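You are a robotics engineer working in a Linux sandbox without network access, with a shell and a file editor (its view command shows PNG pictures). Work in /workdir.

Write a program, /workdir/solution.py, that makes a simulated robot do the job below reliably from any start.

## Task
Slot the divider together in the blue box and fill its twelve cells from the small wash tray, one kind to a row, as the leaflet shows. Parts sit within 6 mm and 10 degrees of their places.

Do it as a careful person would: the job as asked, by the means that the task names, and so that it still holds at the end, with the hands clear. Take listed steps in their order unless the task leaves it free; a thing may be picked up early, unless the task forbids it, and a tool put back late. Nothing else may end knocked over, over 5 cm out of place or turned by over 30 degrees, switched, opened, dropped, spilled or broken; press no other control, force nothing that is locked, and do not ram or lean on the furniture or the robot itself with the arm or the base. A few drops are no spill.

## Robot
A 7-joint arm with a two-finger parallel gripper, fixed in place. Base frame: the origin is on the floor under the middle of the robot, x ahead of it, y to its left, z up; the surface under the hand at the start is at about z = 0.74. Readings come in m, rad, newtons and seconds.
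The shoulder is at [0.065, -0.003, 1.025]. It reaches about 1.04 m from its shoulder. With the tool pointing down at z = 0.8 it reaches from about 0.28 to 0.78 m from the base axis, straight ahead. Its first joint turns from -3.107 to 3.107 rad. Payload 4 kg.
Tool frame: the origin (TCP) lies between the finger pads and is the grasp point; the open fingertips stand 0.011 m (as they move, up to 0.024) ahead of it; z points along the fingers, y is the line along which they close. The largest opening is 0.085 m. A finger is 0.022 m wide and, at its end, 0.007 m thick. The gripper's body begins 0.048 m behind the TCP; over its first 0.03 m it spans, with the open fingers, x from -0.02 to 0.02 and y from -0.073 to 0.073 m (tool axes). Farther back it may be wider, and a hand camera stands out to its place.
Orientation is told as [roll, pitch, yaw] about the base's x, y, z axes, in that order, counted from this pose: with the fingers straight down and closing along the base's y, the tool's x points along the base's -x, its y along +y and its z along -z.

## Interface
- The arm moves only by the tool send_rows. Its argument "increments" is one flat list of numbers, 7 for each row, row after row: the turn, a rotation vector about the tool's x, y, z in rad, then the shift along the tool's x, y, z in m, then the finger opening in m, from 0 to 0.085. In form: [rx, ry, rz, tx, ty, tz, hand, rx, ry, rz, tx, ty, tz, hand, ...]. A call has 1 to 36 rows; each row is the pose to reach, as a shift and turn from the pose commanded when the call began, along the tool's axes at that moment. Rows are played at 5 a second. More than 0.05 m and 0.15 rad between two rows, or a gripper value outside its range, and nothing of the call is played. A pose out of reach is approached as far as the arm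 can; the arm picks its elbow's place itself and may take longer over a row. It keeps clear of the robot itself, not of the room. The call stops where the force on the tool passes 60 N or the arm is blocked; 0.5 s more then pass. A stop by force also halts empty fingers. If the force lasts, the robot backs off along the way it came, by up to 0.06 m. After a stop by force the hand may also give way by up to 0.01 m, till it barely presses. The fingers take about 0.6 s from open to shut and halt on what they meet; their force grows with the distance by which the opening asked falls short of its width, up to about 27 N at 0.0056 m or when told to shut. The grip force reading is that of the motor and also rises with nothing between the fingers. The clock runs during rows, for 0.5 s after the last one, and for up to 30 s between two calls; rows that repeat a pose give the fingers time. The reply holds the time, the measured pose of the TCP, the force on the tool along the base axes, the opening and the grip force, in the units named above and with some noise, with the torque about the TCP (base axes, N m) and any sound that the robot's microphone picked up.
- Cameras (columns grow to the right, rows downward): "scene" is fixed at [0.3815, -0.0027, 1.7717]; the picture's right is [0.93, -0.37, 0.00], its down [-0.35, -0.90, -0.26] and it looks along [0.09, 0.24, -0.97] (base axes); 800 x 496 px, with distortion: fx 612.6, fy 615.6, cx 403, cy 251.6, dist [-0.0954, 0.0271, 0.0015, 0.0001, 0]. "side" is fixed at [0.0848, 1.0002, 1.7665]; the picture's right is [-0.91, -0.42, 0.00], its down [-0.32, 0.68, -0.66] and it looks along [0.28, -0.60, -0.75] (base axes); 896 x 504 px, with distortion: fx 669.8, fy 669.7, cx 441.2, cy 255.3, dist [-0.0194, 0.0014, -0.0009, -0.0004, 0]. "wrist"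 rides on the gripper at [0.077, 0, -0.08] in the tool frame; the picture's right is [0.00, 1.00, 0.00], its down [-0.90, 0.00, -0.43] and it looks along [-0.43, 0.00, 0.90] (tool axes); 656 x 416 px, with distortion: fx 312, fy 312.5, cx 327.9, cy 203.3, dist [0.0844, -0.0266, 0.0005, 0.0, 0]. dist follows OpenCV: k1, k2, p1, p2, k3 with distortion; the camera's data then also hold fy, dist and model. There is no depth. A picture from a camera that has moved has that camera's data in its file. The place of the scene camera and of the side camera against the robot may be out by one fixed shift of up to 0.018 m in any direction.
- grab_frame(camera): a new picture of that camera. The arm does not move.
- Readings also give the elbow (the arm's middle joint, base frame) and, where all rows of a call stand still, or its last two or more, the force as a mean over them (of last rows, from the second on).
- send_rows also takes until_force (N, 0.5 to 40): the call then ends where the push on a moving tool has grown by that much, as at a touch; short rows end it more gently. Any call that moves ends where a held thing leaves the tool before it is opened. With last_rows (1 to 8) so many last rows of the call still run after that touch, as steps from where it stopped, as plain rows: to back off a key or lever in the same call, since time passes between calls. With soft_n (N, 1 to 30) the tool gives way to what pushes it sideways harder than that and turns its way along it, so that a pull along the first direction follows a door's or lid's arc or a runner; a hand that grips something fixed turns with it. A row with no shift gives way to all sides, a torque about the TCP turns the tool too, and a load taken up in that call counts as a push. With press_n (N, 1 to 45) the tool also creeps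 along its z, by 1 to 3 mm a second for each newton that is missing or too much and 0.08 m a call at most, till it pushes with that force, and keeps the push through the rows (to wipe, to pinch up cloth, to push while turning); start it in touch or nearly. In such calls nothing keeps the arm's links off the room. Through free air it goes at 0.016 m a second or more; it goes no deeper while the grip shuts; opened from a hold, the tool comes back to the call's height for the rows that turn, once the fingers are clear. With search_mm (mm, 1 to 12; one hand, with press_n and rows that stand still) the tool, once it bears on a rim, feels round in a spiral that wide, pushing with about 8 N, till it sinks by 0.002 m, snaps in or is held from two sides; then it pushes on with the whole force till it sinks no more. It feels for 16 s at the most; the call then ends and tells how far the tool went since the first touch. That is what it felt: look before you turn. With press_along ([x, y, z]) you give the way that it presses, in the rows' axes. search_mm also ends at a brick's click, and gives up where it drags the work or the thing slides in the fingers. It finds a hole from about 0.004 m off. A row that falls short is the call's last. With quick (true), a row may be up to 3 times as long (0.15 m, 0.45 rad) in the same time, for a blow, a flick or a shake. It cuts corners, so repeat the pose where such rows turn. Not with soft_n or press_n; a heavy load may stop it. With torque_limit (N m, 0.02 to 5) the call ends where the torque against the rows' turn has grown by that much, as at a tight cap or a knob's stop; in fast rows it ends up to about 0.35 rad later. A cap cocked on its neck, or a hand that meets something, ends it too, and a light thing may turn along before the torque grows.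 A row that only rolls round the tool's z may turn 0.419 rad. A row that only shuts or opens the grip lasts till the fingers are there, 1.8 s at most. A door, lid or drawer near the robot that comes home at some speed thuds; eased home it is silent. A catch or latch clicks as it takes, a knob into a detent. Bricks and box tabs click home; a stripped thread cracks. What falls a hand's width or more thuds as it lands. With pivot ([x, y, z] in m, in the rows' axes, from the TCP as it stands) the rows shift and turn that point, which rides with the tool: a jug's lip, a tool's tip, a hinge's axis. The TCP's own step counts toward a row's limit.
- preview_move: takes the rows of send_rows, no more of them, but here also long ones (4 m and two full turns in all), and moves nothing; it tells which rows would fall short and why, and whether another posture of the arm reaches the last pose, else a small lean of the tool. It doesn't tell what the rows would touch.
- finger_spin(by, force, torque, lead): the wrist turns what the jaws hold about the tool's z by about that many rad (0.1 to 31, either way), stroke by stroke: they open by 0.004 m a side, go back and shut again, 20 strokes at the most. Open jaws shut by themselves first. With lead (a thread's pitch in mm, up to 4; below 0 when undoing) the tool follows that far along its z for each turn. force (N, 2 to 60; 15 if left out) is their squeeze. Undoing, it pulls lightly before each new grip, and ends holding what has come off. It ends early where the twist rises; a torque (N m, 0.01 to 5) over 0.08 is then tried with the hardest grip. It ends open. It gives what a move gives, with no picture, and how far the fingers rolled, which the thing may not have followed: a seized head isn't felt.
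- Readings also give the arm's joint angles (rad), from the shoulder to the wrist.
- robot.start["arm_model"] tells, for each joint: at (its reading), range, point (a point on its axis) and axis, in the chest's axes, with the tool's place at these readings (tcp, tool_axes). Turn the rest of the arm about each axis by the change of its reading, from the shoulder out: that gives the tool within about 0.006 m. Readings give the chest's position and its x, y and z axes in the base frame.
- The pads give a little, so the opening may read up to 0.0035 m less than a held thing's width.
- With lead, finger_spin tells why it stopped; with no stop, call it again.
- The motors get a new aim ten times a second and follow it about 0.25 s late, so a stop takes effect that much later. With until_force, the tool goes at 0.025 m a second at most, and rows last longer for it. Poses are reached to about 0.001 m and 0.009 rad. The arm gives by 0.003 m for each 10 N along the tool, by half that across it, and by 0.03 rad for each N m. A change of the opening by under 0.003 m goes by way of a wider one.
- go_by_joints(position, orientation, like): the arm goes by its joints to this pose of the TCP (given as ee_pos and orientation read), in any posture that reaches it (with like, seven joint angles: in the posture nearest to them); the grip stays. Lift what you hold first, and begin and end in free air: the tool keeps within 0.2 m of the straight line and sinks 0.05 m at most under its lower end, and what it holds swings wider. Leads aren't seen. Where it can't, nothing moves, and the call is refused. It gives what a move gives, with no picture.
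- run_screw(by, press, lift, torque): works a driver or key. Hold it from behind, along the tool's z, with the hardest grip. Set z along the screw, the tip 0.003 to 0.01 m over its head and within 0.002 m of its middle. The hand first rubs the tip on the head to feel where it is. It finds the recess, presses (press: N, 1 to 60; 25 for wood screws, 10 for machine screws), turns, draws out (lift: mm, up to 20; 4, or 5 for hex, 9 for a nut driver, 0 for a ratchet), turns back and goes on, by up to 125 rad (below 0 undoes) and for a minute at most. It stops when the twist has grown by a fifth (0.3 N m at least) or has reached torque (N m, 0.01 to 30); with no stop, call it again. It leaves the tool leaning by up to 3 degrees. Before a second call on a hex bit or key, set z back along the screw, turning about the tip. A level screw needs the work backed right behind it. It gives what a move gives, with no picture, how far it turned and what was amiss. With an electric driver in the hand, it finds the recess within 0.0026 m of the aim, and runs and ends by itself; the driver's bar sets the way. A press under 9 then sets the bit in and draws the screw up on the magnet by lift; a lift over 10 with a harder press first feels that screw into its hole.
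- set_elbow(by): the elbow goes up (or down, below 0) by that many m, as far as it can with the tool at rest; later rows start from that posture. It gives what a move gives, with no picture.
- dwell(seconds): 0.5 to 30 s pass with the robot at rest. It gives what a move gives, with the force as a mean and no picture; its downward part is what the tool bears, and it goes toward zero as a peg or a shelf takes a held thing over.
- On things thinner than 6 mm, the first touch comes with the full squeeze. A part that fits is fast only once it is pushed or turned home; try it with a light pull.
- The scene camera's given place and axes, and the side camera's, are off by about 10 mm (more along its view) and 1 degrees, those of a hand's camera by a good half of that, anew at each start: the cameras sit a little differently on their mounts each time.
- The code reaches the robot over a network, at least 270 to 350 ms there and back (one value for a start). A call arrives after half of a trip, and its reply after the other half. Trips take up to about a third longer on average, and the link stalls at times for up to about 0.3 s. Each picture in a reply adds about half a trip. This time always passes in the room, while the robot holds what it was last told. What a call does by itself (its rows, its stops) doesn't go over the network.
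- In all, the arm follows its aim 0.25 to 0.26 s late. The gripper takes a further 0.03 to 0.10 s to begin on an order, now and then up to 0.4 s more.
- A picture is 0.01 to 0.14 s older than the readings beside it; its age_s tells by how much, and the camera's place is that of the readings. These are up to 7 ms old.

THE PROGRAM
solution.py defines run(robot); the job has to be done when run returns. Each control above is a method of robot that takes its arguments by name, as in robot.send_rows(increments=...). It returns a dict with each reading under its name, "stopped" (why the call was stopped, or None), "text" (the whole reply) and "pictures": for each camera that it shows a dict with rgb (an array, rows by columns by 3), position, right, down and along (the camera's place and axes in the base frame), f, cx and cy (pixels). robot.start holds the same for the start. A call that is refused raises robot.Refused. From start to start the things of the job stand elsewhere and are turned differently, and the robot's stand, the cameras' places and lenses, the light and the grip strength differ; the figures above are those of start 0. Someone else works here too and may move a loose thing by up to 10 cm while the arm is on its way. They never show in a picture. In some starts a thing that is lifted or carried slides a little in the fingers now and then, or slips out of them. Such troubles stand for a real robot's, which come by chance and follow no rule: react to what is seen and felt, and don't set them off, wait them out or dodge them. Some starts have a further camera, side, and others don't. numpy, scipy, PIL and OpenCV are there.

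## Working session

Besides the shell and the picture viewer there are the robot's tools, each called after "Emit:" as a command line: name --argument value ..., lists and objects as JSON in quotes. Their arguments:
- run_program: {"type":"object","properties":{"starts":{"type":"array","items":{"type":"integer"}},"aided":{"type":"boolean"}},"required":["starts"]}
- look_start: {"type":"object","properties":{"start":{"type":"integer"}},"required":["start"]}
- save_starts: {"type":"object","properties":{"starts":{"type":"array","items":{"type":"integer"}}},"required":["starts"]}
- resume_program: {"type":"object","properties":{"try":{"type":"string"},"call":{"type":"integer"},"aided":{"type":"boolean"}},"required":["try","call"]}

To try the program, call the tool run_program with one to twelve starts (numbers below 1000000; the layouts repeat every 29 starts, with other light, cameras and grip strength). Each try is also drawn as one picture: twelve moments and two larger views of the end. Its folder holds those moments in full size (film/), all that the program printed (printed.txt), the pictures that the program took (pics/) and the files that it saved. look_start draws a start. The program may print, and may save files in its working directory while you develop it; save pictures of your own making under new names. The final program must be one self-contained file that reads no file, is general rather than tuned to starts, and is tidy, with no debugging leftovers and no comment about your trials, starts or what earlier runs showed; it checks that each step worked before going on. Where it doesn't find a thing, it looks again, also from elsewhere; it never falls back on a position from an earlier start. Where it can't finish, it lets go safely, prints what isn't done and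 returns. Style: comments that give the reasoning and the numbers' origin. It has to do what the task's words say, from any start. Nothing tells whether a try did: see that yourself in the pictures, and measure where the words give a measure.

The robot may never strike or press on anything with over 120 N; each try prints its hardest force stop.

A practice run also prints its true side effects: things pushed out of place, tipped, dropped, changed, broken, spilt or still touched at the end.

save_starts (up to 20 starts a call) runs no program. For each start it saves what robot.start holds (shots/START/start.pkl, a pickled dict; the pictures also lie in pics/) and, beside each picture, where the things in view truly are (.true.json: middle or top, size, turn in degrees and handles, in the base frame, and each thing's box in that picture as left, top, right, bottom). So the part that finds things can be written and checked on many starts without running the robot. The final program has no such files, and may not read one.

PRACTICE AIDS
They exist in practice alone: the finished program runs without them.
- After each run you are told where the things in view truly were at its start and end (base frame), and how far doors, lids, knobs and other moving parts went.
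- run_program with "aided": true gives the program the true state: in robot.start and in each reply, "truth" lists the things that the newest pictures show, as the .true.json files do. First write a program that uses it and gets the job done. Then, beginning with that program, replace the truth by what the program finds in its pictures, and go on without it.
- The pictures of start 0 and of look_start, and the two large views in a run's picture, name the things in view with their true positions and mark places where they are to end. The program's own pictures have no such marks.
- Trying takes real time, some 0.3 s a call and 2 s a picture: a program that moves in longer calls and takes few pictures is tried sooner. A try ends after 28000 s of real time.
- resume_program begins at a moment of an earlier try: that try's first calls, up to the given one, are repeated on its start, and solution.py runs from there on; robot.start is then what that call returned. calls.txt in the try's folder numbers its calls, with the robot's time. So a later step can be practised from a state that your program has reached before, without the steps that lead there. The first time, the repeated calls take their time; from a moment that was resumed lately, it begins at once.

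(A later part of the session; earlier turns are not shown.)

```bash
cd /workdir && cat build.sh && wc -l src/*.py && cat ed.py && cat sumup.py
```

```text
cat src/[a-w]_*.py src/x_debug.py $@ > solution.py
   78 src/a_geom.py
   58 src/b_arm.py
  180 src/c_move.py
   81 src/d_edges.py
  191 src/e_things.py
  262 src/f_find.py
  266 src/g_plan.py
  449 src/h_job.py
   42 src/x_collect.py
   40 src/x_debug.py
   12 src/x_exp.py
   81 src/x_fast.py
   89 src/x_proto.py
 1829 total
def sub(f,a,b,new):
    s=open(f).read(); i=s.index(a); j=s.index(b,i) if b else len(s); open(f,'w').write(s[:i]+new+s[j:])
def rep(f,a,b):
    s=open(f).read(); assert a in s,(f,a); open(f,'w').write(s.replace(a,b))
A,B,C,D,E,F,G,H=['/workdir/src/'+n+'.py' for n in 'a_geom b_arm c_move d_edges e_things f_find g_plan h_job'.split()]
import sys,glob,re,numpy as np
for d in sorted(sum((glob.glob(f'/workdir/runs/{a}*') for a in sys.argv[1:]),[]),key=lambda d:(d.split('_')[0],int(d.split('start')[1].split('_')[0]))):
    L=open(d+'/out.txt').read().splitlines(); cur=''; notes=[]
    for l in L:
        if l.startswith('=='): cur=l.split()[1]
        if 'BLOCKED' in l: notes.append('B:'+cur)
        if 'DRAG' in l or 'DROP' in l or 'RESULT' in l: notes.append(l.strip())
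        if 'no look' in l: notes.append('nolook')
        if 'via (' in l: notes.append('via:'+cur)
        if l.strip().startswith('hold'):
            m=re.findall(r'T\[([^\]]*)\] (\S+) tilt (\d+)',l)
            if len(m)==2:
                e=[np.array(x[0].split(),float) for x in m]
                if max(abs(e[0]).max(),abs(e[1]).max())>2.3 or 3<int(m[0][2])<60: notes.append(f'H:{cur}{e[0]}{e[1]}t{m[0][2]}')
        if l.startswith(('TROUBLE','CRASH','FINAL','NOT DONE')): notes.append(l)
        if l.startswith('SURVEY'): notes.append(re.sub(r"[a-z]+ [a-z]+': |'",lambda m:m.group(0)[0].strip("'"),l).replace('SURVEY done','S').replace(' parts',''))
    print(d.split('/')[-1],' | '.join(notes))
```

```bash
cd /workdir && cat src/h_job.py
```

```text
SURVEY = [(-0.55, 0.15, -130), (-0.72, 0.04, -90), (-0.9, 0.2, -70), (-0.66, 0.2, -90), (-0.42, 0.2, -50),
          (-0.38, 0.04, -90), (-0.16, 0.02, -90), (-0.2, 0.16, -110), (-0.14, 0.36, -90), (-0.16, 0.32, -45)]


def room_solids(bench):
    return [Solid(bench.at([-1, 0.3, -0.1]), bench.R, [1.1, 0.3, 0.1]),
            Solid(bench.at([0.5, 0, 0]), bench.R, [0.5, 3, 3]),
            Solid(bench.at([0, 1.05, 0]), bench.R, [3, 0.5, 3]),
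            Solid([0.04, 0.04, 0.64], np.eye(3), [0.13, 0.18, 0.1]),
            Solid([-0.055, 0.17, 1.3], np.eye(3), [0.02, 0.02, 0.6], True)]


class Job:
    def __init__(self, robot):
        self.robot, self.arm = robot, Arm(robot)
        self.fix = np.zeros(6)
        self.bench = self.box = self.clutter = self.held = None
        self.boards, self.parts, self.done = [], [], set()
        self.bumps = []
        self.random = np.random.default_rng(0)

    def things(self, without=None):
        return ([thing for thing in [self.box] + self.parts if thing is not without]
                + [seat(self.box, place) for place in self.done if place != without])

    def planner(self, without=None):
        solids, bench = room_solids(self.bench), self.bench
        if not self.boards:
            solids.append(Solid(bench.at([-1, 0.45, 0]), bench.R, [0.85, 0.13, 0.27]))
        if not self.clutter:
            solids.append(Solid(bench.at([-1, 0.275, 0]), bench.R, [1, 0.275, 0.066]))
        for thing in self.boards + (self.things(without) if self.clutter else []):
            solids += thing.solids()
        if without and without.lean > 25 * DEG:
            solids += [self.clutter.rims] + self.bumps
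        return Planner(bench, solids, self.clutter)

    def picture(self, tag=None):
        reply = self.robot.grab_frame(camera="wrist")
        record(self, reply, tag)  #DBG
        return HandView(reply["pictures"]["wrist"], self.fix, self.arm.width)

    def screen(self, views, without):
        solids = [solid for thing in self.things(without) for solid in thing.solids()]
        for view in views:
            view.screens = solids

    def route_to(self, pose, opening=None):
        return self.planner().route(self.arm.aim, pose, max(self.arm.width, opening or 0), self.held)

    def follow(self, path, opening=None):
        try:
            self.arm.move(path, opening)
        finally:
            self.check_hold()
        self.arm.tidy_elbow()

    def travel(self, pose, opening=None):
        self.follow(self.route_to(pose, opening), opening)

    def look(self, wishes, tag=None):
        views = []
        for wish in wishes:
            try:
                path = self.route_to(self.planner().viewpoint(*wish, self.arm.width, self.held))
            except Trouble as trouble:
                say('   no look:', trouble)  #DBG
                continue
            self.follow(path)
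            views.append(self.picture(tag))
        return views

    def look_round(self, target, distances, tag=None):
        yaws = np.arctan2(target[1], target[0]) + np.array([80, 180, 280]) * DEG
        return self.look([(target, distance, unit(0.45 * heading(yaw) - UP), yaw)
                          for distance, yaw in zip(distances, yaws)], tag)

    def begin(self):
        corner, yaw, _ = find_bench([View(self.robot.start["pictures"]["scene"])])
        self.bench = Thing("bench", corner, about_z(yaw))
        x, y, z = self.bench.local(self.arm.p)
        self.arm.play(between(self.arm.aim, (self.bench.at([min(x, -0.25), y, max(z, 0.33)]), self.arm.R)), 0.01)
        x, y, angle = SURVEY[0]
        self.arm.by_joints(*self.planner().viewpoint(self.bench.at([x, y, 0]), 0.42, -UP, yaw + angle * DEG, 0.01))

    def survey(self):
        first = self.clutter is None
        spots = SURVEY if first else SURVEY + self.random.uniform(-1, 1, np.shape(SURVEY)) * [0.04, 0.04, 30]
        self.arm.rest(0.01)
        views = self.look([(self.bench.at([x, y, 0]), 0.42, -UP, self.bench.yaw + angle * DEG) for x, y, angle in spots], 'survey')
        if first:
            self.map_room(views)
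        spotted = [spot for spot in map(spot_box, views) if spot is not None]
        if not spotted:
            raise Trouble("the blue box is not in sight")
        close = self.look_round(np.r_[spotted[-1][:2], BENCH_Z + 0.03], (0.22, 0.2, 0.28), 'box')
        spots = [(view, spot) for view in views + close for spot in [spot_box(view)] if spot is not None]
        self.note_box(spots[-1][1])
        steady = [view for view, spot in spots if np.linalg.norm(spot[:2] - self.box.p[:2]) < 0.02]
        if len(steady) < 4:
            raise Trouble("the box was moved")
        if first:
            self.box, self.fix = calibrate(self.box, steady)
            for view in views + close:
                view.correct(self.fix)
            self.map_room(views)
        self.box = refine(self.box, steady, freedom(0.005, 0, 0.05), (12, 6, 3))
        say('box', self.box.p * 1e3, self.box.yaw / DEG, 'fix', self.fix * 1e3, np.array([agreement(self.box, [v]) for v in steady]))  #DBG
        if min(agreement(self.box, [view]) for view in steady[-3:]) < 0.6:
            raise Trouble("the pictures of the box disagree")

        self.parts = []
        self.review(steady[-3:])
        self.screen(views + close, None)
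        wanted = collections.Counter(place[0] for place in PLACES if place not in self.done)
        wanted.subtract(part.kind for part in self.parts)
        for part in find_parts(self.bench, views + close, self.boards, self.box, self.things()[1:], wanted):
            places = [place for place in PLACES if sits_at(part, seat(self.box, place))]
            self.done.update(places)
            if not places:
                self.parts.append(part)
        self.clutter = Clutter(self.bench, views + close, self.things())
        say('SURVEY done', len(self.done), 'parts', dict(collections.Counter(p.kind for p in self.parts)), [(p.kind, round(p.lean / DEG)) for p in self.parts if p.lean > .05])  #DBG

    def review(self, views):
        filling = any(place[0] in PROFILES for place in self.done)
        count = len(self.done)
        for place in [place for place in self.done if (place[0] in PROFILES) == filling]:
            part = self.seen_at(place, views)
            if not (part and sits_at(part, seat(self.box, place))):
                self.done.remove(place)
                self.parts += [part] if part else []
        return len(self.done) == count

    def check_box(self):
        views = [self.track_box(tool_axes(self.bench.yaw + swing * DEG)) for swing in (-150, -30)]
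        if not self.review(views):
            raise Trouble("a part does not sit as it should")
        return True

    def map_room(self, views):
        self.bench = refine(self.bench, views, freedom(0.02, 0, 0.03), (30, 12, 4))
        self.boards = find_boards(self.bench, views)

    def note_box(self, spot):
        like = self.box.yaw if self.done else np.arctan2(spot[1], spot[0]) - np.pi / 2
        self.box = Thing("box", [*spot[:2], BENCH_Z], about_z(like + wrap(spot[2] - like, np.pi)))

    def look_at(self, target, distance, R, tag=None):
        down, along = (R @ CAMERA_AXES).T[1:]
        return self.look([(target + 0.24 * distance * down, distance, along, yaw_and_tilt(R)[0])], tag)

    def track_box(self, R):
        for _ in range(3):
            for view in self.look_at(self.box.at(BOX_HEIGHT * UP), 0.23, R, 'hover' if self.held else 'done'):
                if self.held:
                    self.measure_hold(view)
                self.screen([view], self.box)
                box = refine(self.box, [view], freedom(0.003, 0, 0.02), (7, 4, 3))
                say('   box', self.box.local(box.p) * 1e3, wrap(box.yaw - self.box.yaw) / DEG, agreement(box, [view]), against(self, box))  #DBG
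                if agreement(box, [view]) > 0.75:
                    self.box = box
                    return view
            self.find_box_again()
        raise Trouble("the box cannot be made out")

    def find_box_again(self):
        for swing in (-90, -130, -50):
            R = tool_axes(self.bench.yaw + swing * DEG, [0, 0.25, 0])
            for view in self.look_at(self.box.middle, 0.42, R, 'refind'):
                spot = spot_box(view)
                if spot is not None:
                    self.note_box(spot)
                    self.box = refine(self.box, [view], freedom(0.005, 0, 0.05), (12, 6, 3))
                    return
        raise Trouble("the box is not where it was")

    def seen_at(self, place, views):
        goal = seat(self.box, place)
        self.screen(views, place)
        if goal.kind in STRIP_HALF:
            part = refine(goal, views, freedom(0.0005, 0, 0.005), (3,))
        else:
            part = sharpen(goal, views, freedom(0.002, 0, 0.02), (6, 4, 3))
        say('   seated?', place, goal.local(part.p) * 1e3, wrap(part.yaw - goal.yaw) / DEG, agreement(part, views), against(self, part))  #DBG
        return part if agreement(part, views) > 0.45 else None

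    def plan(self, part, places):
        planner = self.planner(part)
        if part.kind in STRIP_HALF or part.lean < 25 * DEG:
            seats = [goal for place in places for goal in turned_copies(seat(self.box, place), symmetry(part.kind))]
            plan = planner.transfer(part, top_grips(part), seats)
            if plan:
                return *plan[:2], None
        if part.kind in STRIP_HALF:
            beds = planner.ledges(part)
            return planner.transfer(part, flat_grips(part), beds, [planner.ease(bed, top_grips(bed)) for bed in beds])
        spots = planner.free_spots()
        stands = [goal for spot in spots for goal in turned_copies(Thing(part.kind, spot, np.eye(3)), 30 * DEG)]
        way = [3 * np.linalg.norm(goal.p - self.box.p) for goal in stands]
        if part.lean < 25 * DEG:
            return planner.transfer(part, top_grips(part), stands, way)
        plan = planner.transfer(part, lying_grips(part, (10, 25, 38, 46, 54, 62, 70)), stands, way)
        if plan:
            return plan
        flat = turn([97 * DEG, 0, 0]) @ about_z(np.pi / 2 - upper_side(part))
        beds = [Thing(part.kind, spot + 0.016 * UP - 0.022 * (about_z(yaw) @ flat)[:, 2], about_z(yaw) @ flat)
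                for spot in spots for yaw in np.arange(0, 360, 30) * DEG]
        ease = [planner.ease(bed, lying_grips(bed, (46, 54, 62))) for bed in beds]
        holds = lying_grips(part, range(60, 150, 10)) + lying_grips(part, range(90, 150, 10), by_foot=True)
        return planner.transfer(part, holds, beds, ease) or planner.transfer(part, end_grips(part), beds, ease)

    def drag(self, part, pose, shift):
        self.travel(raised(pose, 0.08), 0.0)
        self.arm.creep(raised(pose, 0.008))
        if not self.arm.creep(raised(pose, -0.008), 3, 0.002):
            pressed = raised(self.arm.aim, -0.002)
            self.arm.play([pressed])
            self.arm.creep((pressed[0] + shift, pressed[1]), 10, 0.002)
        self.arm.rise(0.08)
        part.p = part.p + shift

    def inspect(self, part):
        views = self.look_round(part.middle, (0.19, 0.19, 0.19), 'inspect')
        if len(views) < 2:
            raise Trouble(f"no good view of a {part.kind}")
        self.screen(views, part)
        explain(views, self.things(part)[1:])
        fit = sharpen(part, views, freedom(0.003, 0.003, 0.05, 0.05), (10, 6, 3))
        if agreement(fit, views) < 0.7:
            fit = max(fit, fit_fallen([part] + any_way_up([part.kind], part.middle), views), key=lambda f: agreement(f, views))
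        fit = on_bench(by_notches(fit, views) if fit.kind in STRIP_HALF else fit)
        say('   inspect', fit.p, fit.lean / DEG, agreement(fit, views), overlap(fit, views)[1], against(self, fit))  #DBG
        if agreement(fit, views) < 0.4:
            raise Trouble(f"a {part.kind} is not where it was")
        part.p, part.R = fit.p, fit.R

    def locate(self, part, views):
        self.screen(views, part)
        explain(views, self.things(part)[1:])
        if part.kind in STRIP_HALF:
            fit = fit_standing([Thing(kind, part.p, part.R) for kind in STRIP_HALF], views)
        else:
            fit = refine(part, views, freedom(0.003, 0, 0.01), (10, 5, 3))
            fit = turn_to_hex(fit, views, 10) if part.lean < 5 * DEG else fit
        say('   above', part.local(fit.p) * 1e3, wrap(fit.yaw - part.yaw) / DEG, agreement(fit, views), overlap(fit, views)[1], against(self, fit))  #DBG
        if fit.kind != part.kind or agreement(fit, views) < 0.5 or overlap(fit, views)[1] < 0.15:
            raise Trouble(f"a {part.kind} is not where it was")
        part.p, part.R = fit.p, fit.R

    def pick(self, part, held, opening):
        arm, above = self.arm, backed_off(hand_for(held, part), lift_for(part))
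        if part.kind in STRIP_HALF and part.lean < 5 * DEG:
            views = [v for swing in (-25, 25) for v in self.look_at(part.middle, 0.26, about_z(swing * DEG) @ above[1], 'strip')]
            self.locate(part, views or [self.picture('strip')])
        self.travel(above, opening)
        if part.kind in PROFILES:
            self.locate(part, [self.picture('above')])
        pose, width = hand_for(held, part), grip_width(held)
        arm.move(between(arm.aim, backed_off(pose, 0.04), 0.02))
        if not (arm.settle(pose) or arm.settle(pose)) and np.linalg.norm(arm.p - pose[0]) > 0.004:
            self.bumps += [Solid(arm.p + arm.R @ [0, side * (opening / 2 + 0.005), tip_ahead(opening)], arm.R, [0.008, 0.002, 0.001])
                           for side in (-1, 1)]
            arm.creep(backed_off(pose, 0.04), 12)
            raise Trouble(f"the fingers met something beside a {part.kind}")
        if part.kind in STRIP_HALF and width > STRIP_THICK:
            arm.rest(width + 0.006)
            arm.creep(raised(pose, -0.004), 2, 0.001)
        arm.rest(0.0)
        if not 0.4 * width < arm.width < width + 0.003:
            arm.rest(opening)
            arm.creep(backed_off(pose, 0.04), 12)
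            raise Trouble(f"the fingers missed a {part.kind}")
        self.parts.remove(part)
        self.bumps = []
        self.held = Thing(part.kind, held.p + [1, 0, 1] * ((pose[0] - arm.p) @ arm.R), held.R)
        self.source = self.held.carried(arm.p, arm.R)
        arm.creep(backed_off(arm.aim, 0.025), 12)
        self.check_hold()
        self.follow(between(arm.aim, raised(arm.aim, lift_for(self.held.carried(*arm.aim))), 0.02))

    def check_hold(self):
        if self.held and self.arm.width < 0.4 * grip_width(self.held):
            kind, self.held = self.held.kind, None
            raise Trouble(f"a {kind} slipped from the fingers")

    def measure_hold(self, view):
        part, (p, R) = self.held.carried(*view.tool), view.tool
        slide = 0.001 * part.R[:, 0] if part.kind in STRIP_HALF else 0.002 * UP
        fit = refine(part, [view], np.c_[[slide, 0.0003 * R[:, 1]], np.zeros((2, 3))], (7, 3))
        if part.kind in PROFILES:
            fit = turn_to_hex(fit, [view], 15)
            fit.p[2] = min(fit.p[2], part.p[2])
        say('   hold', (fit.middle - part.middle) @ R * 1e3, turn_vector(fit.R @ part.R.T) @ R / DEG, agreement(fit, [view]), against(self, part), against(self, fit))  #DBG
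        self.held = fit.seen_from(p, R)
        view.clear *= 1 - silhouette(view, [fit], 3)

    def lower(self, goal, entry):
        arm, pose = self.arm, hand_for(self.held, goal)
        self.travel(raised(pose, lift_for(goal)))
        force0, moment0 = arm.rest()
        arm.settle(raised(pose, entry))
        for _ in range(5):
            self.check_hold()
            if arm.creep(raised(pose, -0.007), 3, 0.002):
                return False, np.zeros(3)
            self.check_hold()
            if arm.p[2] - pose[0][2] < 0.002:
                return True, None
            force, moment = arm.rest(sink=0.0015)
            say('   lean', (arm.p - pose[0]) @ goal.R * 1e3, (force - force0) @ goal.R, (moment - moment0) @ goal.R)  #DBG
            if (force - force0)[2] > 1.5:
                break
        lever = np.cross(UP, moment - moment0 - np.cross(self.held.carried(arm.p, arm.R).middle - arm.p, force - force0))
        return arm.p[2] - pose[0][2] < 0.012, -unit(lever + 1e-9)

    def let_go(self):
        part, self.held = self.held.carried(self.arm.p, self.arm.R), None
        self.arm.rest(self.arm.width + 0.008)
        self.arm.creep(raised(self.arm.aim, 0.02), 12)
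        self.arm.rise(lift_for(part) - 0.02)
        return part

    def set_down(self, goal):
        self.lower(goal, 0.02)
        self.let_go()
        self.parts.append(goal)

    def put_in(self, places):
        nudge = np.zeros(3)
        for _ in range(5):
            choices = [(place, goal) for place in places
                       for goal in turned_copies(seat(self.box, place), symmetry(place[0]))]
            cost, goal = self.planner().best_goal(self.held, [goal for _, goal in choices])
            if cost == np.inf:
                raise Trouble("the hand has no room at the box")
            place = next(place for place, other in choices if other is goal)
            before = self.box
            self.track_box(hand_for(self.held, goal)[1])
            if np.abs(self.box.corners() - before.corners()).max() > 0.008:
                continue
            goal = goal.seen_from(before.p, before.R).carried(self.box.p + nudge, self.box.R)
            home, away = self.lower(goal, 0.044 if goal.kind in STRIP_HALF else 0.03)
            if home:
                self.let_go()
                return place
            say('   BLOCKED', away @ self.box.R)  #DBG
            nudge += 0.0015 * away
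            self.arm.rise(lift_for(self.held.carried(*self.arm.aim)))
        raise Trouble(f"a {self.held.kind} does not go in")

    def confirm(self, place):
        self.done.add(place)
        part = self.seen_at(place, [self.track_box(tool_axes(yaw_and_tilt(self.arm.R)[0]))])
        if not (part and sits_at(part, seat(self.box, place))):
            raise Trouble(f"a {place[0]} does not sit as it should")

    def move_on(self, part, places):
        say('==', part.kind, part.p, round(part.lean / DEG))  #DBG
        if part.lean > 5 * DEG:
            self.inspect(part)
        plan = self.plan(part, places)
        if not plan:
            return False
        held, opening, goal = plan
        say('   plan pitch', round(np.arctan2(held.R[0, 2], -held.R[2, 2]) / DEG), opening, 'via', goal and (self.bench.local(goal.p), round(goal.lean / DEG)))  #DBG
        self.pick(part, held, opening)
        if goal:
            self.set_down(goal)
        else:
            self.confirm(self.put_in(places))
        return True

    def urgency(self, part):
        on_box = (abs(self.box.local(part.middle)[:2]) < BOX_HALF + 0.02).all()
        fallen = part.lean > 5 * DEG
        return not on_box, fallen != (part.kind in STRIP_HALF), np.linalg.norm(part.p - SHOULDER)

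    def step(self, kind):
        places = [place for place in PLACES if place[0] == kind and place not in self.done]
        parts = sorted((part for part in self.parts if part.kind == kind), key=self.urgency)
        if any(self.move_on(part, places) for part in parts):
            return
        for part in parts:
            way_out = part.lean > 25 * DEG and self.planner(part).way_out(part)
            if way_out:
                say('   DRAG', way_out[1] @ self.bench.R * 1e3)  #DBG
                self.drag(part, *way_out)
                return
            near = [other for other in self.parts if other.kind != kind and np.linalg.norm(other.middle - part.middle) < 0.09]
            if any(self.move_on(other, []) for other in near):
                return
        raise Trouble(f"no {kind} can be taken")

    def make_safe(self):
        self.arm.rest()
        with contextlib.suppress(Trouble):
            self.check_hold()
        lowest = self.held.carried(*self.arm.aim).corners()[:, 2].min() if self.held else self.arm.p[2] - 0.05
        if lowest < CARRY_Z:
            self.arm.rise(CARRY_Z - lowest)
        if self.held:
            self.set_down(self.source)

    def work(self):
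        self.begin()
        kinds = list(dict.fromkeys(place[0] for place in PLACES))
        surveyed, most_done, effort = False, 0, 0
        while True:
            left = [place[0] for place in PLACES if place[0] in kinds and place not in self.done]
            try:
                if not surveyed:
                    self.make_safe()
                    self.survey()
                    surveyed = True
                elif left:
                    self.step(left[0])
                elif self.check_box():
                    final(self)  #DBG
                    return
            except (Trouble, self.robot.Refused) as trouble:
                print(f"{trouble}; looking again")
                say('TROUBLE', trouble)  #DBG
                surveyed = False
            effort = 0 if len(self.done) > most_done else effort + 1
            most_done = max(most_done, len(self.done))
            if effort > 16:
                if not left or left[0] in STRIP_HALF:
                    return
                kinds.remove(left[0])
                effort = 0


def sits_at(part, goal):
    return (part.kind == goal.kind and np.linalg.norm(part.middle - goal.middle) < 0.0055 and part.lean < 8 * DEG
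            and abs(wrap(part.yaw - goal.yaw, symmetry(part.kind))) < 7.5 * DEG)


def run(robot):
    job = Job(robot)
    job.work()
    with contextlib.suppress(Trouble, robot.Refused):
        job.make_safe()
    missing = collections.Counter(place[0] for place in PLACES if place not in job.done)
    if missing:
        say('NOT DONE', dict(missing))  #DBG
        print("Not in place:", ", ".join(f"{count} x {kind}" for kind, count in missing.items()))
```

```bash
cd /workdir && cat src/a_geom.py src/b_arm.py src/c_move.py src/d_edges.py
```

```text
import collections
import contextlib
import functools
import itertools

import cv2
import numpy as np
from scipy import ndimage
from scipy.optimize import least_squares
from scipy.spatial.transform import Rotation

UP = np.array([0.0, 0.0, 1.0])
FINGERS_DOWN = np.diag([-1.0, 1.0, -1.0])
DEG = np.pi / 180


def turn(vector):
    return Rotation.from_rotvec(vector).as_matrix()


def turn_vector(matrix):
    return Rotation.from_matrix(matrix).as_rotvec()


def about_z(angle):
    c, s = np.cos(angle), np.sin(angle)
    return np.array([[c, -s, 0.0], [s, c, 0.0], [0.0, 0.0, 1.0]])


def heading(angle):
    return np.array([np.cos(angle), np.sin(angle), 0.0])


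def unit(v):
    return v / np.linalg.norm(v, axis=-1, keepdims=True)


def wrap(angle, period=2 * np.pi):
    return (angle + period / 2) % period - period / 2


class View:
    def __init__(self, picture, fix=np.zeros(6)):
        self.rgb = np.ascontiguousarray(picture["rgb"])
        self.height, self.width = self.rgb.shape[:2]
        self.focal = np.array([picture["f"], picture.get("fy", picture["f"])])
        self.centre = np.array([picture["cx"], picture["cy"]])
        self.dist = np.array(picture.get("dist", np.zeros(5)), float)
        self.p0 = np.array(picture["position"], float)
        u, _, vt = np.linalg.svd(np.c_[picture["right"], picture["down"], picture["along"]])
        self.R0 = u @ vt
        self.correct(fix)

    def correct(self, fix):
        self.p = self.p0 + self.R0 @ fix[:3]
        self.R = self.R0 @ turn(fix[3:6])
        return self

    def project(self, points):
        q = (np.asarray(points) - self.p) @ self.R
        depth = np.maximum(q[..., 2], 1e-3)
        x, y = np.clip(q[..., 0] / depth, -1.5, 1.5), np.clip(q[..., 1] / depth, -1.2, 1.2)
        k1, k2, p1, p2, k3 = self.dist
        r2 = x * x + y * y
        gain = 1 + r2 * (k1 + r2 * (k2 + r2 * k3))
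        u = x * gain + 2 * p1 * x * y + p2 * (r2 + 2 * x * x)
        v = y * gain + 2 * p2 * x * y + p1 * (r2 + 2 * y * y)
        return np.stack([u, v], -1) * self.focal + self.centre

    def rays(self, pixels):
        pixels = np.asarray(pixels, float)
        flat = ((pixels - self.centre) / self.focal).reshape(-1, 1, 2)
        n = cv2.undistortPointsIter(flat, np.eye(3), self.dist, None, None, (3, 20, 1e-9))[:, 0]
        return (unit(np.c_[n, np.ones(len(n))]) @ self.R.T).reshape(*pixels.shape[:-1], 3)

    def on_level(self, pixels, z):
        rays = self.rays(pixels)
        return self.p + rays * ((z - self.p[2]) / np.minimum(rays[..., 2:], -1e-3))


BENCH_Z = 0.74
SHOULDER = np.array([0.06, 0.0, 1.025])
UPPER_ARM, FOREARM, HAND_LENGTH = 0.4208, 0.3143, 0.3095
CAMERA_AT = np.array([0.077, 0.0, -0.08])
CAMERA_ALONG = np.array([-0.43, 0.0, 0.903])


def tool_axes(yaw, tilt=(0.0, 0.0, 0.0)):
    return about_z(yaw) @ turn(tilt) @ FINGERS_DOWN


def posture(p, R):
    wrist = p - HAND_LENGTH * R[:, 2] - SHOULDER
    span = np.linalg.norm(wrist)
    d = np.clip(span, 0.12, UPPER_ARM + FOREARM - 1e-4)
    q1 = np.arctan2(wrist[1], wrist[0])
    q4 = np.pi - np.arccos((UPPER_ARM**2 + FOREARM**2 - d * d) / (2 * UPPER_ARM * FOREARM))
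    q2 = np.arccos(wrist[2] / span) - np.arccos((UPPER_ARM**2 + d * d - FOREARM**2) / (2 * UPPER_ARM * d))
    c, s = np.cos(q2 + q4), np.sin(q2 + q4)
    M = (about_z(q1) @ np.array([[c, 0, s], [0, 1, 0], [-s, 0, c]])).T @ R
    q5 = -np.arctan2(M[1, 2], M[0, 2])
    q6 = np.arccos(np.clip(M[2, 2], -1, 1))
    q7 = wrap(np.pi - np.arctan2(M[2, 1], -M[2, 0]))
    return np.array([q1, q2, 0.0, q4, q5, q6, q7]), span


def chroma(view):
    f = np.log(view.rgb.astype(np.float32) + 10)
    return f[..., 0] - f[..., 1], f[..., 2] - f[..., 1]


def is_bench(a, b):
    return (a < -0.13) & (a > -0.55) & (abs(b) < 0.15) & (a + b < -0.17)


def find_bench(views):
    points = []
    for view in views:
        a, b = (cv2.blur(c, (3, 3)) for c in chroma(view))
        mask = is_bench(a, b).astype(np.uint8)
        mask = cv2.morphologyEx(mask, cv2.MORPH_OPEN, np.ones((5, 5)))
        n, labels, stats, _ = cv2.connectedComponentsWithStats(mask)
        big = (stats[:, 4] > 600) & (np.arange(n) > 0)
        rows, cols = np.nonzero(big[labels][::2, ::2])
        if len(rows):
            points.append(view.on_level(np.c_[cols, rows] * 2.0, BENCH_Z))
    points = np.vstack(points)
    points = points[np.hypot(points[:, 0], points[:, 1]) < 1.3]
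    hull = cv2.convexHull(points[:, :2].astype(np.float32))[:, 0]
    middle = np.arctan2(*points.mean(0)[1::-1])
    angles = middle + np.arange(-90, 90, 0.25) * DEG
    depth = np.ptp(hull @ np.array([np.cos(angles), np.sin(angles)]), axis=0)
    yaw = angles[depth.argmin()] - np.pi / 2
    local = points @ about_z(yaw)
    corner = about_z(yaw) @ [np.percentile(local[:, 0], 99.8), np.percentile(local[:, 1], 0.3), BENCH_Z]
    return corner, yaw, depth.min()


class Trouble(Exception):
    pass


class Solid:
    def __init__(self, p, R, half, is_round=False):
        self.p, self.R, self.half, self.is_round = np.asarray(p, float), R, np.asarray(half, float), is_round
        self.size = np.linalg.norm(half)

    def distance(self, points):
        q = abs((points - self.p) @ self.R)
        if self.is_round:
            q = np.stack([np.hypot(q[..., 0], q[..., 1]), q[..., 2]], -1) - self.half[1:]
        else:
            q = q - self.half
        return np.linalg.norm(np.maximum(q, 0), axis=-1) + np.minimum(q.max(-1), 0)


def tip_ahead(opening):
    return 0.024 - 0.94 * (0.057 - np.sqrt(0.057**2 - (opening / 2 - 0.005) ** 2))


def shell(low, high, step=0.012):
    axes = [np.linspace(a, b, int(np.ceil((b - a) / step)) + 1) for a, b in zip(low, high)]
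    grid = np.array(list(itertools.product(*axes)))
    return grid[(np.isclose(grid, low) | np.isclose(grid, high)).any(1)]


HAND_BODY = np.vstack([
    shell([-0.02, -0.07, -0.10], [0.02, 0.07, -0.048]),
    shell([-0.04, -0.04, -0.15], [0.04, 0.04, -0.078], 0.02),
    shell([-0.07, -0.027, -0.128], [-0.04, 0.027, -0.075], 0.018),
    shell([0.058, -0.022, -0.12], [0.105, 0.022, -0.07], 0.016),
    shell([0.04, -0.047, -0.19], [0.092, 0.047, -0.138], 0.026)])


@functools.lru_cache(None)
def finger_points(opening):
    back = np.r_[0:0.04:0.005, 0.04:0.071:0.01]
    thick = np.interp(back, [0, 0.02, 0.037, 0.05, 0.07], [0.007, 0.009, 0.016, 0.03, 0.045])
    wide = np.where(back < 0.045, 0.011, 0.02)
    z = tip_ahead(opening) - back
    return np.vstack([np.c_[wide * x, side * np.minimum(opening / 2 + thick * y, 0.073), z]
                      for side in (-1, 1) for x in (-1, -0.33, 0.33, 1) for y in (0, 1)])


def near_to(solids, points, distance):
    middle = points.mean(0)
    spread = np.linalg.norm(points - middle, axis=1).max()
    return [s for s in solids if np.linalg.norm(s.p - middle) < s.size + spread + distance
            and s.distance(middle) < spread + distance]


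def gap_to(solids, points, radius=0.0):
    return min([s.distance(points).min() for s in near_to(solids, points, radius + 0.04)] + [radius + 0.04]) - radius


def elbow_place(p, R):
    q, _ = posture(p, R)
    return SHOULDER + UPPER_ARM * (np.sin(q[1]) * heading(q[0]) + np.cos(q[1]) * UP)


def arm_points(p, R):
    wrist, elbow = p - HAND_LENGTH * R[:, 2], elbow_place(p, R)
    return np.linspace([p - 0.17 * R[:, 2], wrist, elbow], [wrist, elbow, SHOULDER], 7).reshape(-1, 3)


def body_gap(solids, p, R):
    return min(gap_to(solids, HAND_BODY @ R.T + p), gap_to(solids, arm_points(p, R), 0.06))


def finger_gap(solids, p, R, opening):
    return gap_to(solids, finger_points(opening) @ R.T + p)


def reachable(p, R, slack=0.0):
    q, span = posture(p, R)
    return (span < 0.727 + 0.02 * slack and q[3] < 2.42 + 0.3 * slack and abs(q[4]) < 2.0 + slack
            and 0.3 - slack / 2 < q[5] < 1.9 + slack / 2 and abs(q[6]) < 2.4 + slack)


def yaw_and_tilt(R):
    axis = np.cross(-UP, R[:, 2])
    size = np.linalg.norm(axis)
    tilt = axis * np.arctan2(size, -R[2, 2]) / max(size, 1e-12)
    flat = turn(-tilt) @ R @ FINGERS_DOWN
    yaw = np.arctan2(flat[1, 0], flat[0, 0])
    return yaw, about_z(-yaw) @ tilt


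def between(start, end, step=0.04, swing=0.13):
    (p0, R0), (p1, R1) = start, end
    (yaw0, tilt0), (yaw1, tilt1) = yaw_and_tilt(R0), yaw_and_tilt(R1)
    bearing0, bearing1 = (np.arctan2(p[1], p[0] - SHOULDER[0]) - np.pi for p in (p0, p1))
    by = wrap(yaw1 - bearing1) + bearing1 - wrap(yaw0 - bearing0) - bearing0
    if abs(wrap(by)) < 0.05:
        by = wrap(by)
    n = int(max(np.linalg.norm(p1 - p0) / step, (abs(by) + np.linalg.norm(tilt1 - tilt0)) / swing)) + 1
    return [(p0 + (p1 - p0) * t, tool_axes(yaw0 + by * t, tilt0 + (tilt1 - tilt0) * t))
            for t in np.arange(1, n + 1) / n]


def raised(pose, height):
    return pose[0] + height * UP, pose[1]


class Arm:
    def __init__(self, robot):
        self.robot = robot
        self.note(robot.start)
        self.aim = (self.p, self.R)
        self.opening = float(np.clip(self.width, 0, 0.085))

    def note(self, reply):
        self.reply = reply
        self.p = np.array(reply["ee_pos"], float)
        self.R = Rotation.from_euler("xyz", reply["orientation"]).as_matrix() @ FINGERS_DOWN
        self.width = reply["gripper_width"]
        self.force = np.array(reply["ft_force"], float)
        self.joints = np.array(reply["joint angles"], float)

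    def play(self, poses, opening=None, **options):
        if opening is not None:
            self.opening = float(opening)
        for first in range(0, len(poses), 36):
            chunk = poses[first:first + 36]
            p0, R0 = self.aim
            rows = [[*turn_vector(R0.T @ R), *((p - p0) @ R0), self.opening] for p, R in chunk]
            self.note(self.robot.send_rows(increments=np.ravel(rows).tolist(), **options))
            self.aim = chunk[-1]
            say('   play', len(chunk), options or '', 't', self.reply['time_s'], 'err', (self.p - self.aim[0]) * 1e3, turn_vector(self.R @ self.aim[1].T) * 1e3, 'z', self.p[2], 'F', self.force, 'w', self.width, (self.reply['stopped'] or '')[:50])  #DBG
            if self.reply["stopped"] or np.linalg.norm(self.p - self.aim[0]) > 0.008:
                self.aim = (self.p, self.R)
                return False
        return True

    def move(self, poses, opening=None):
        if not self.play(poses + poses[-1:], opening):
            raise Trouble(self.reply["stopped"] or "the arm fell short of a pose")

    def rise(self, height):
        self.move(between(self.aim, raised(self.aim, height), 0.02))

    def creep(self, pose, force=4.0, step=0.005):
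        return self.play(between(self.aim, pose, step), until_force=force)

    def settle(self, pose):
        if not self.creep(pose):
            return False
        for _ in range(2):
            if np.linalg.norm(self.p - pose[0]) > 0.0008:
                self.aim = (self.p, self.aim[1])
                self.creep(pose)
        return True

    def rest(self, opening=None, sink=0.0):
        self.play([raised(self.aim, -sink)] * 4, opening)
        return np.array(self.reply.get("mean force", self.force)), np.array(self.reply["moment"])

    def tidy_elbow(self):
        for _ in range(2):
            if np.linalg.norm(self.reply["elbow"] - elbow_place(self.p, self.R)) > 0.07:
                with contextlib.suppress(self.robot.Refused):
                    self.note(self.robot.set_elbow(by=0.15))

    def by_joints(self, p, R):
        angles = Rotation.from_matrix(R @ FINGERS_DOWN).as_euler("xyz")
        self.note(self.robot.go_by_joints(position=p.tolist(), orientation=angles.tolist(),
                                          like=posture(p, R)[0].tolist()))
        self.aim = (p, R)


def eye_pose(target, distance, direction, yaw):
    R = tool_axes(yaw)
    along = unit(R @ CAMERA_ALONG)
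    axis = np.cross(along, direction)
    R = turn(axis * np.arctan2(np.linalg.norm(axis), along @ direction) / max(np.linalg.norm(axis), 1e-9)) @ R
    return target - distance * direction - R @ CAMERA_AT, R


BOX_HALF = np.array([0.0855, 0.0645])
BOX_HEIGHT = 0.046


def ramp(values, low, high):
    return np.clip((values - low) / (high - low), 0, 1)


def sample(image, pixels):
    flat = np.asarray(pixels, np.float32).reshape(len(pixels), -1, 2)
    values = cv2.remap(image, flat, None, cv2.INTER_LINEAR, borderMode=cv2.BORDER_CONSTANT)
    return values.reshape(np.shape(pixels)[:-1] + image.shape[2:])


def fill_hull(image, pixels, value):
    hull = cv2.convexHull(np.round(np.reshape(pixels, (-1, 2)) * 16).astype(np.int32))
    cv2.fillConvexPoly(image, hull, value, cv2.LINE_8, 4)


CAMERA_AXES = np.array([[0.0, -0.9028, -0.4301], [1.0, 0.0, 0.0], [0.0, -0.4301, 0.9028]])


class HandView(View):
    def __init__(self, picture, fix, opening):
        super().__init__(picture, fix)
        self.tints, self.screens = {}, []
        R = self.R0 @ CAMERA_AXES.T
        self.tool = (self.p0 - R @ CAMERA_AT, R)
        hand = np.zeros((self.height, self.width), np.uint8)
        for finger in self.project(finger_points(opening) @ R.T + self.tool[0]).reshape(2, 8, -1, 2):
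            for k in range(finger.shape[1] - 1):
                fill_hull(hand, finger[:, k:k + 2], 1)
        self.clear = 1 - cv2.dilate(hand, np.ones((7, 7))).astype(np.float32)

        a, b = (cv2.GaussianBlur(c, (0, 0), 0.7) for c in chroma(self))
        bright = self.rgb.mean(2, dtype=np.float32)
        bench = is_bench(a, b)
        if bench.mean() > 0.03:
            a, b = a - np.median(a[bench]) - 0.27, b - np.median(b[bench])
            bright /= np.median(bright[bench])
        self.red = ramp(a + 0.3 * b, 0.15, 0.4) * ramp(a, 0.15, 0.3)
        self.green = ramp(-a, 0.45, 0.65) * ramp(-b, 0.03, 0.12)
        self.part = np.maximum.reduce([ramp(-b, 0.12, 0.3), self.red, self.green])
        self.brass = self.part - np.maximum(self.red, self.green)
        self.bench = (is_bench(a - 0.06, b) & (bright > 0.35)).astype(np.float32)
        self.white = ramp(bright, 1.1, 1.25) * (1 - self.bench)


def find_edges(view, inside, pixels, normal, reach, least=4.0):
    steps = np.arange(-reach - 3, reach + 3.1, 0.5)
    grid = pixels[:, None] + steps[:, None] * normal[:, None]
    fall = -2 * ndimage.gaussian_filter1d(sample(inside, grid), 2.0, axis=1, order=1, mode="nearest")
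    clear = ndimage.minimum_filter1d(sample(view.clear, grid), 9, axis=1) > 0.99
    rows, best = np.arange(len(pixels)), fall[:, 6:-6].argmax(1) + 6
    before, peak, after = (fall[rows, best + k] for k in (-1, 0, 1))
    offset = steps[best] + 0.25 * (after - before) / np.maximum(2 * peak - before - after, 1e-6)
    found = (peak > least) & (peak >= np.maximum(before, after)) & clear[rows, best] & clear[:, len(steps) // 2]
    return found, pixels + offset[:, None] * normal


def blueness(view):
    a, b = chroma(view)
    return np.clip(b, 0.0, 0.6) + np.clip(-a - 0.3, 0, 0.4) * (b > 0)


def spot_box(view):
    mask = cv2.morphologyEx((blueness(view) * view.clear > 0.4).astype(np.uint8), cv2.MORPH_OPEN, np.ones((2, 2)))
    mask = cv2.morphologyEx(mask, cv2.MORPH_CLOSE, np.ones((15, 15)))
    found = []
    for contour in cv2.findContours(mask, cv2.RETR_EXTERNAL, cv2.CHAIN_APPROX_NONE)[0]:
        if len(contour) > 100:
            flat = view.on_level(cv2.convexHull(contour)[:, 0], BENCH_Z + BOX_HEIGHT)[:, :2].astype(np.float32)
            centre, size, angle = cv2.minAreaRect(flat)
            misfit = np.abs(np.sort(size)[::-1] - 2 * BOX_HALF - 0.004).max()
            if misfit < 0.018 and cv2.contourArea(flat) > 0.85 * size[0] * size[1]:
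                found.append((misfit, [*centre, (angle + 90 * (size[0] < size[1])) * DEG]))
    return np.array(min(found)[1]) if found else None
```

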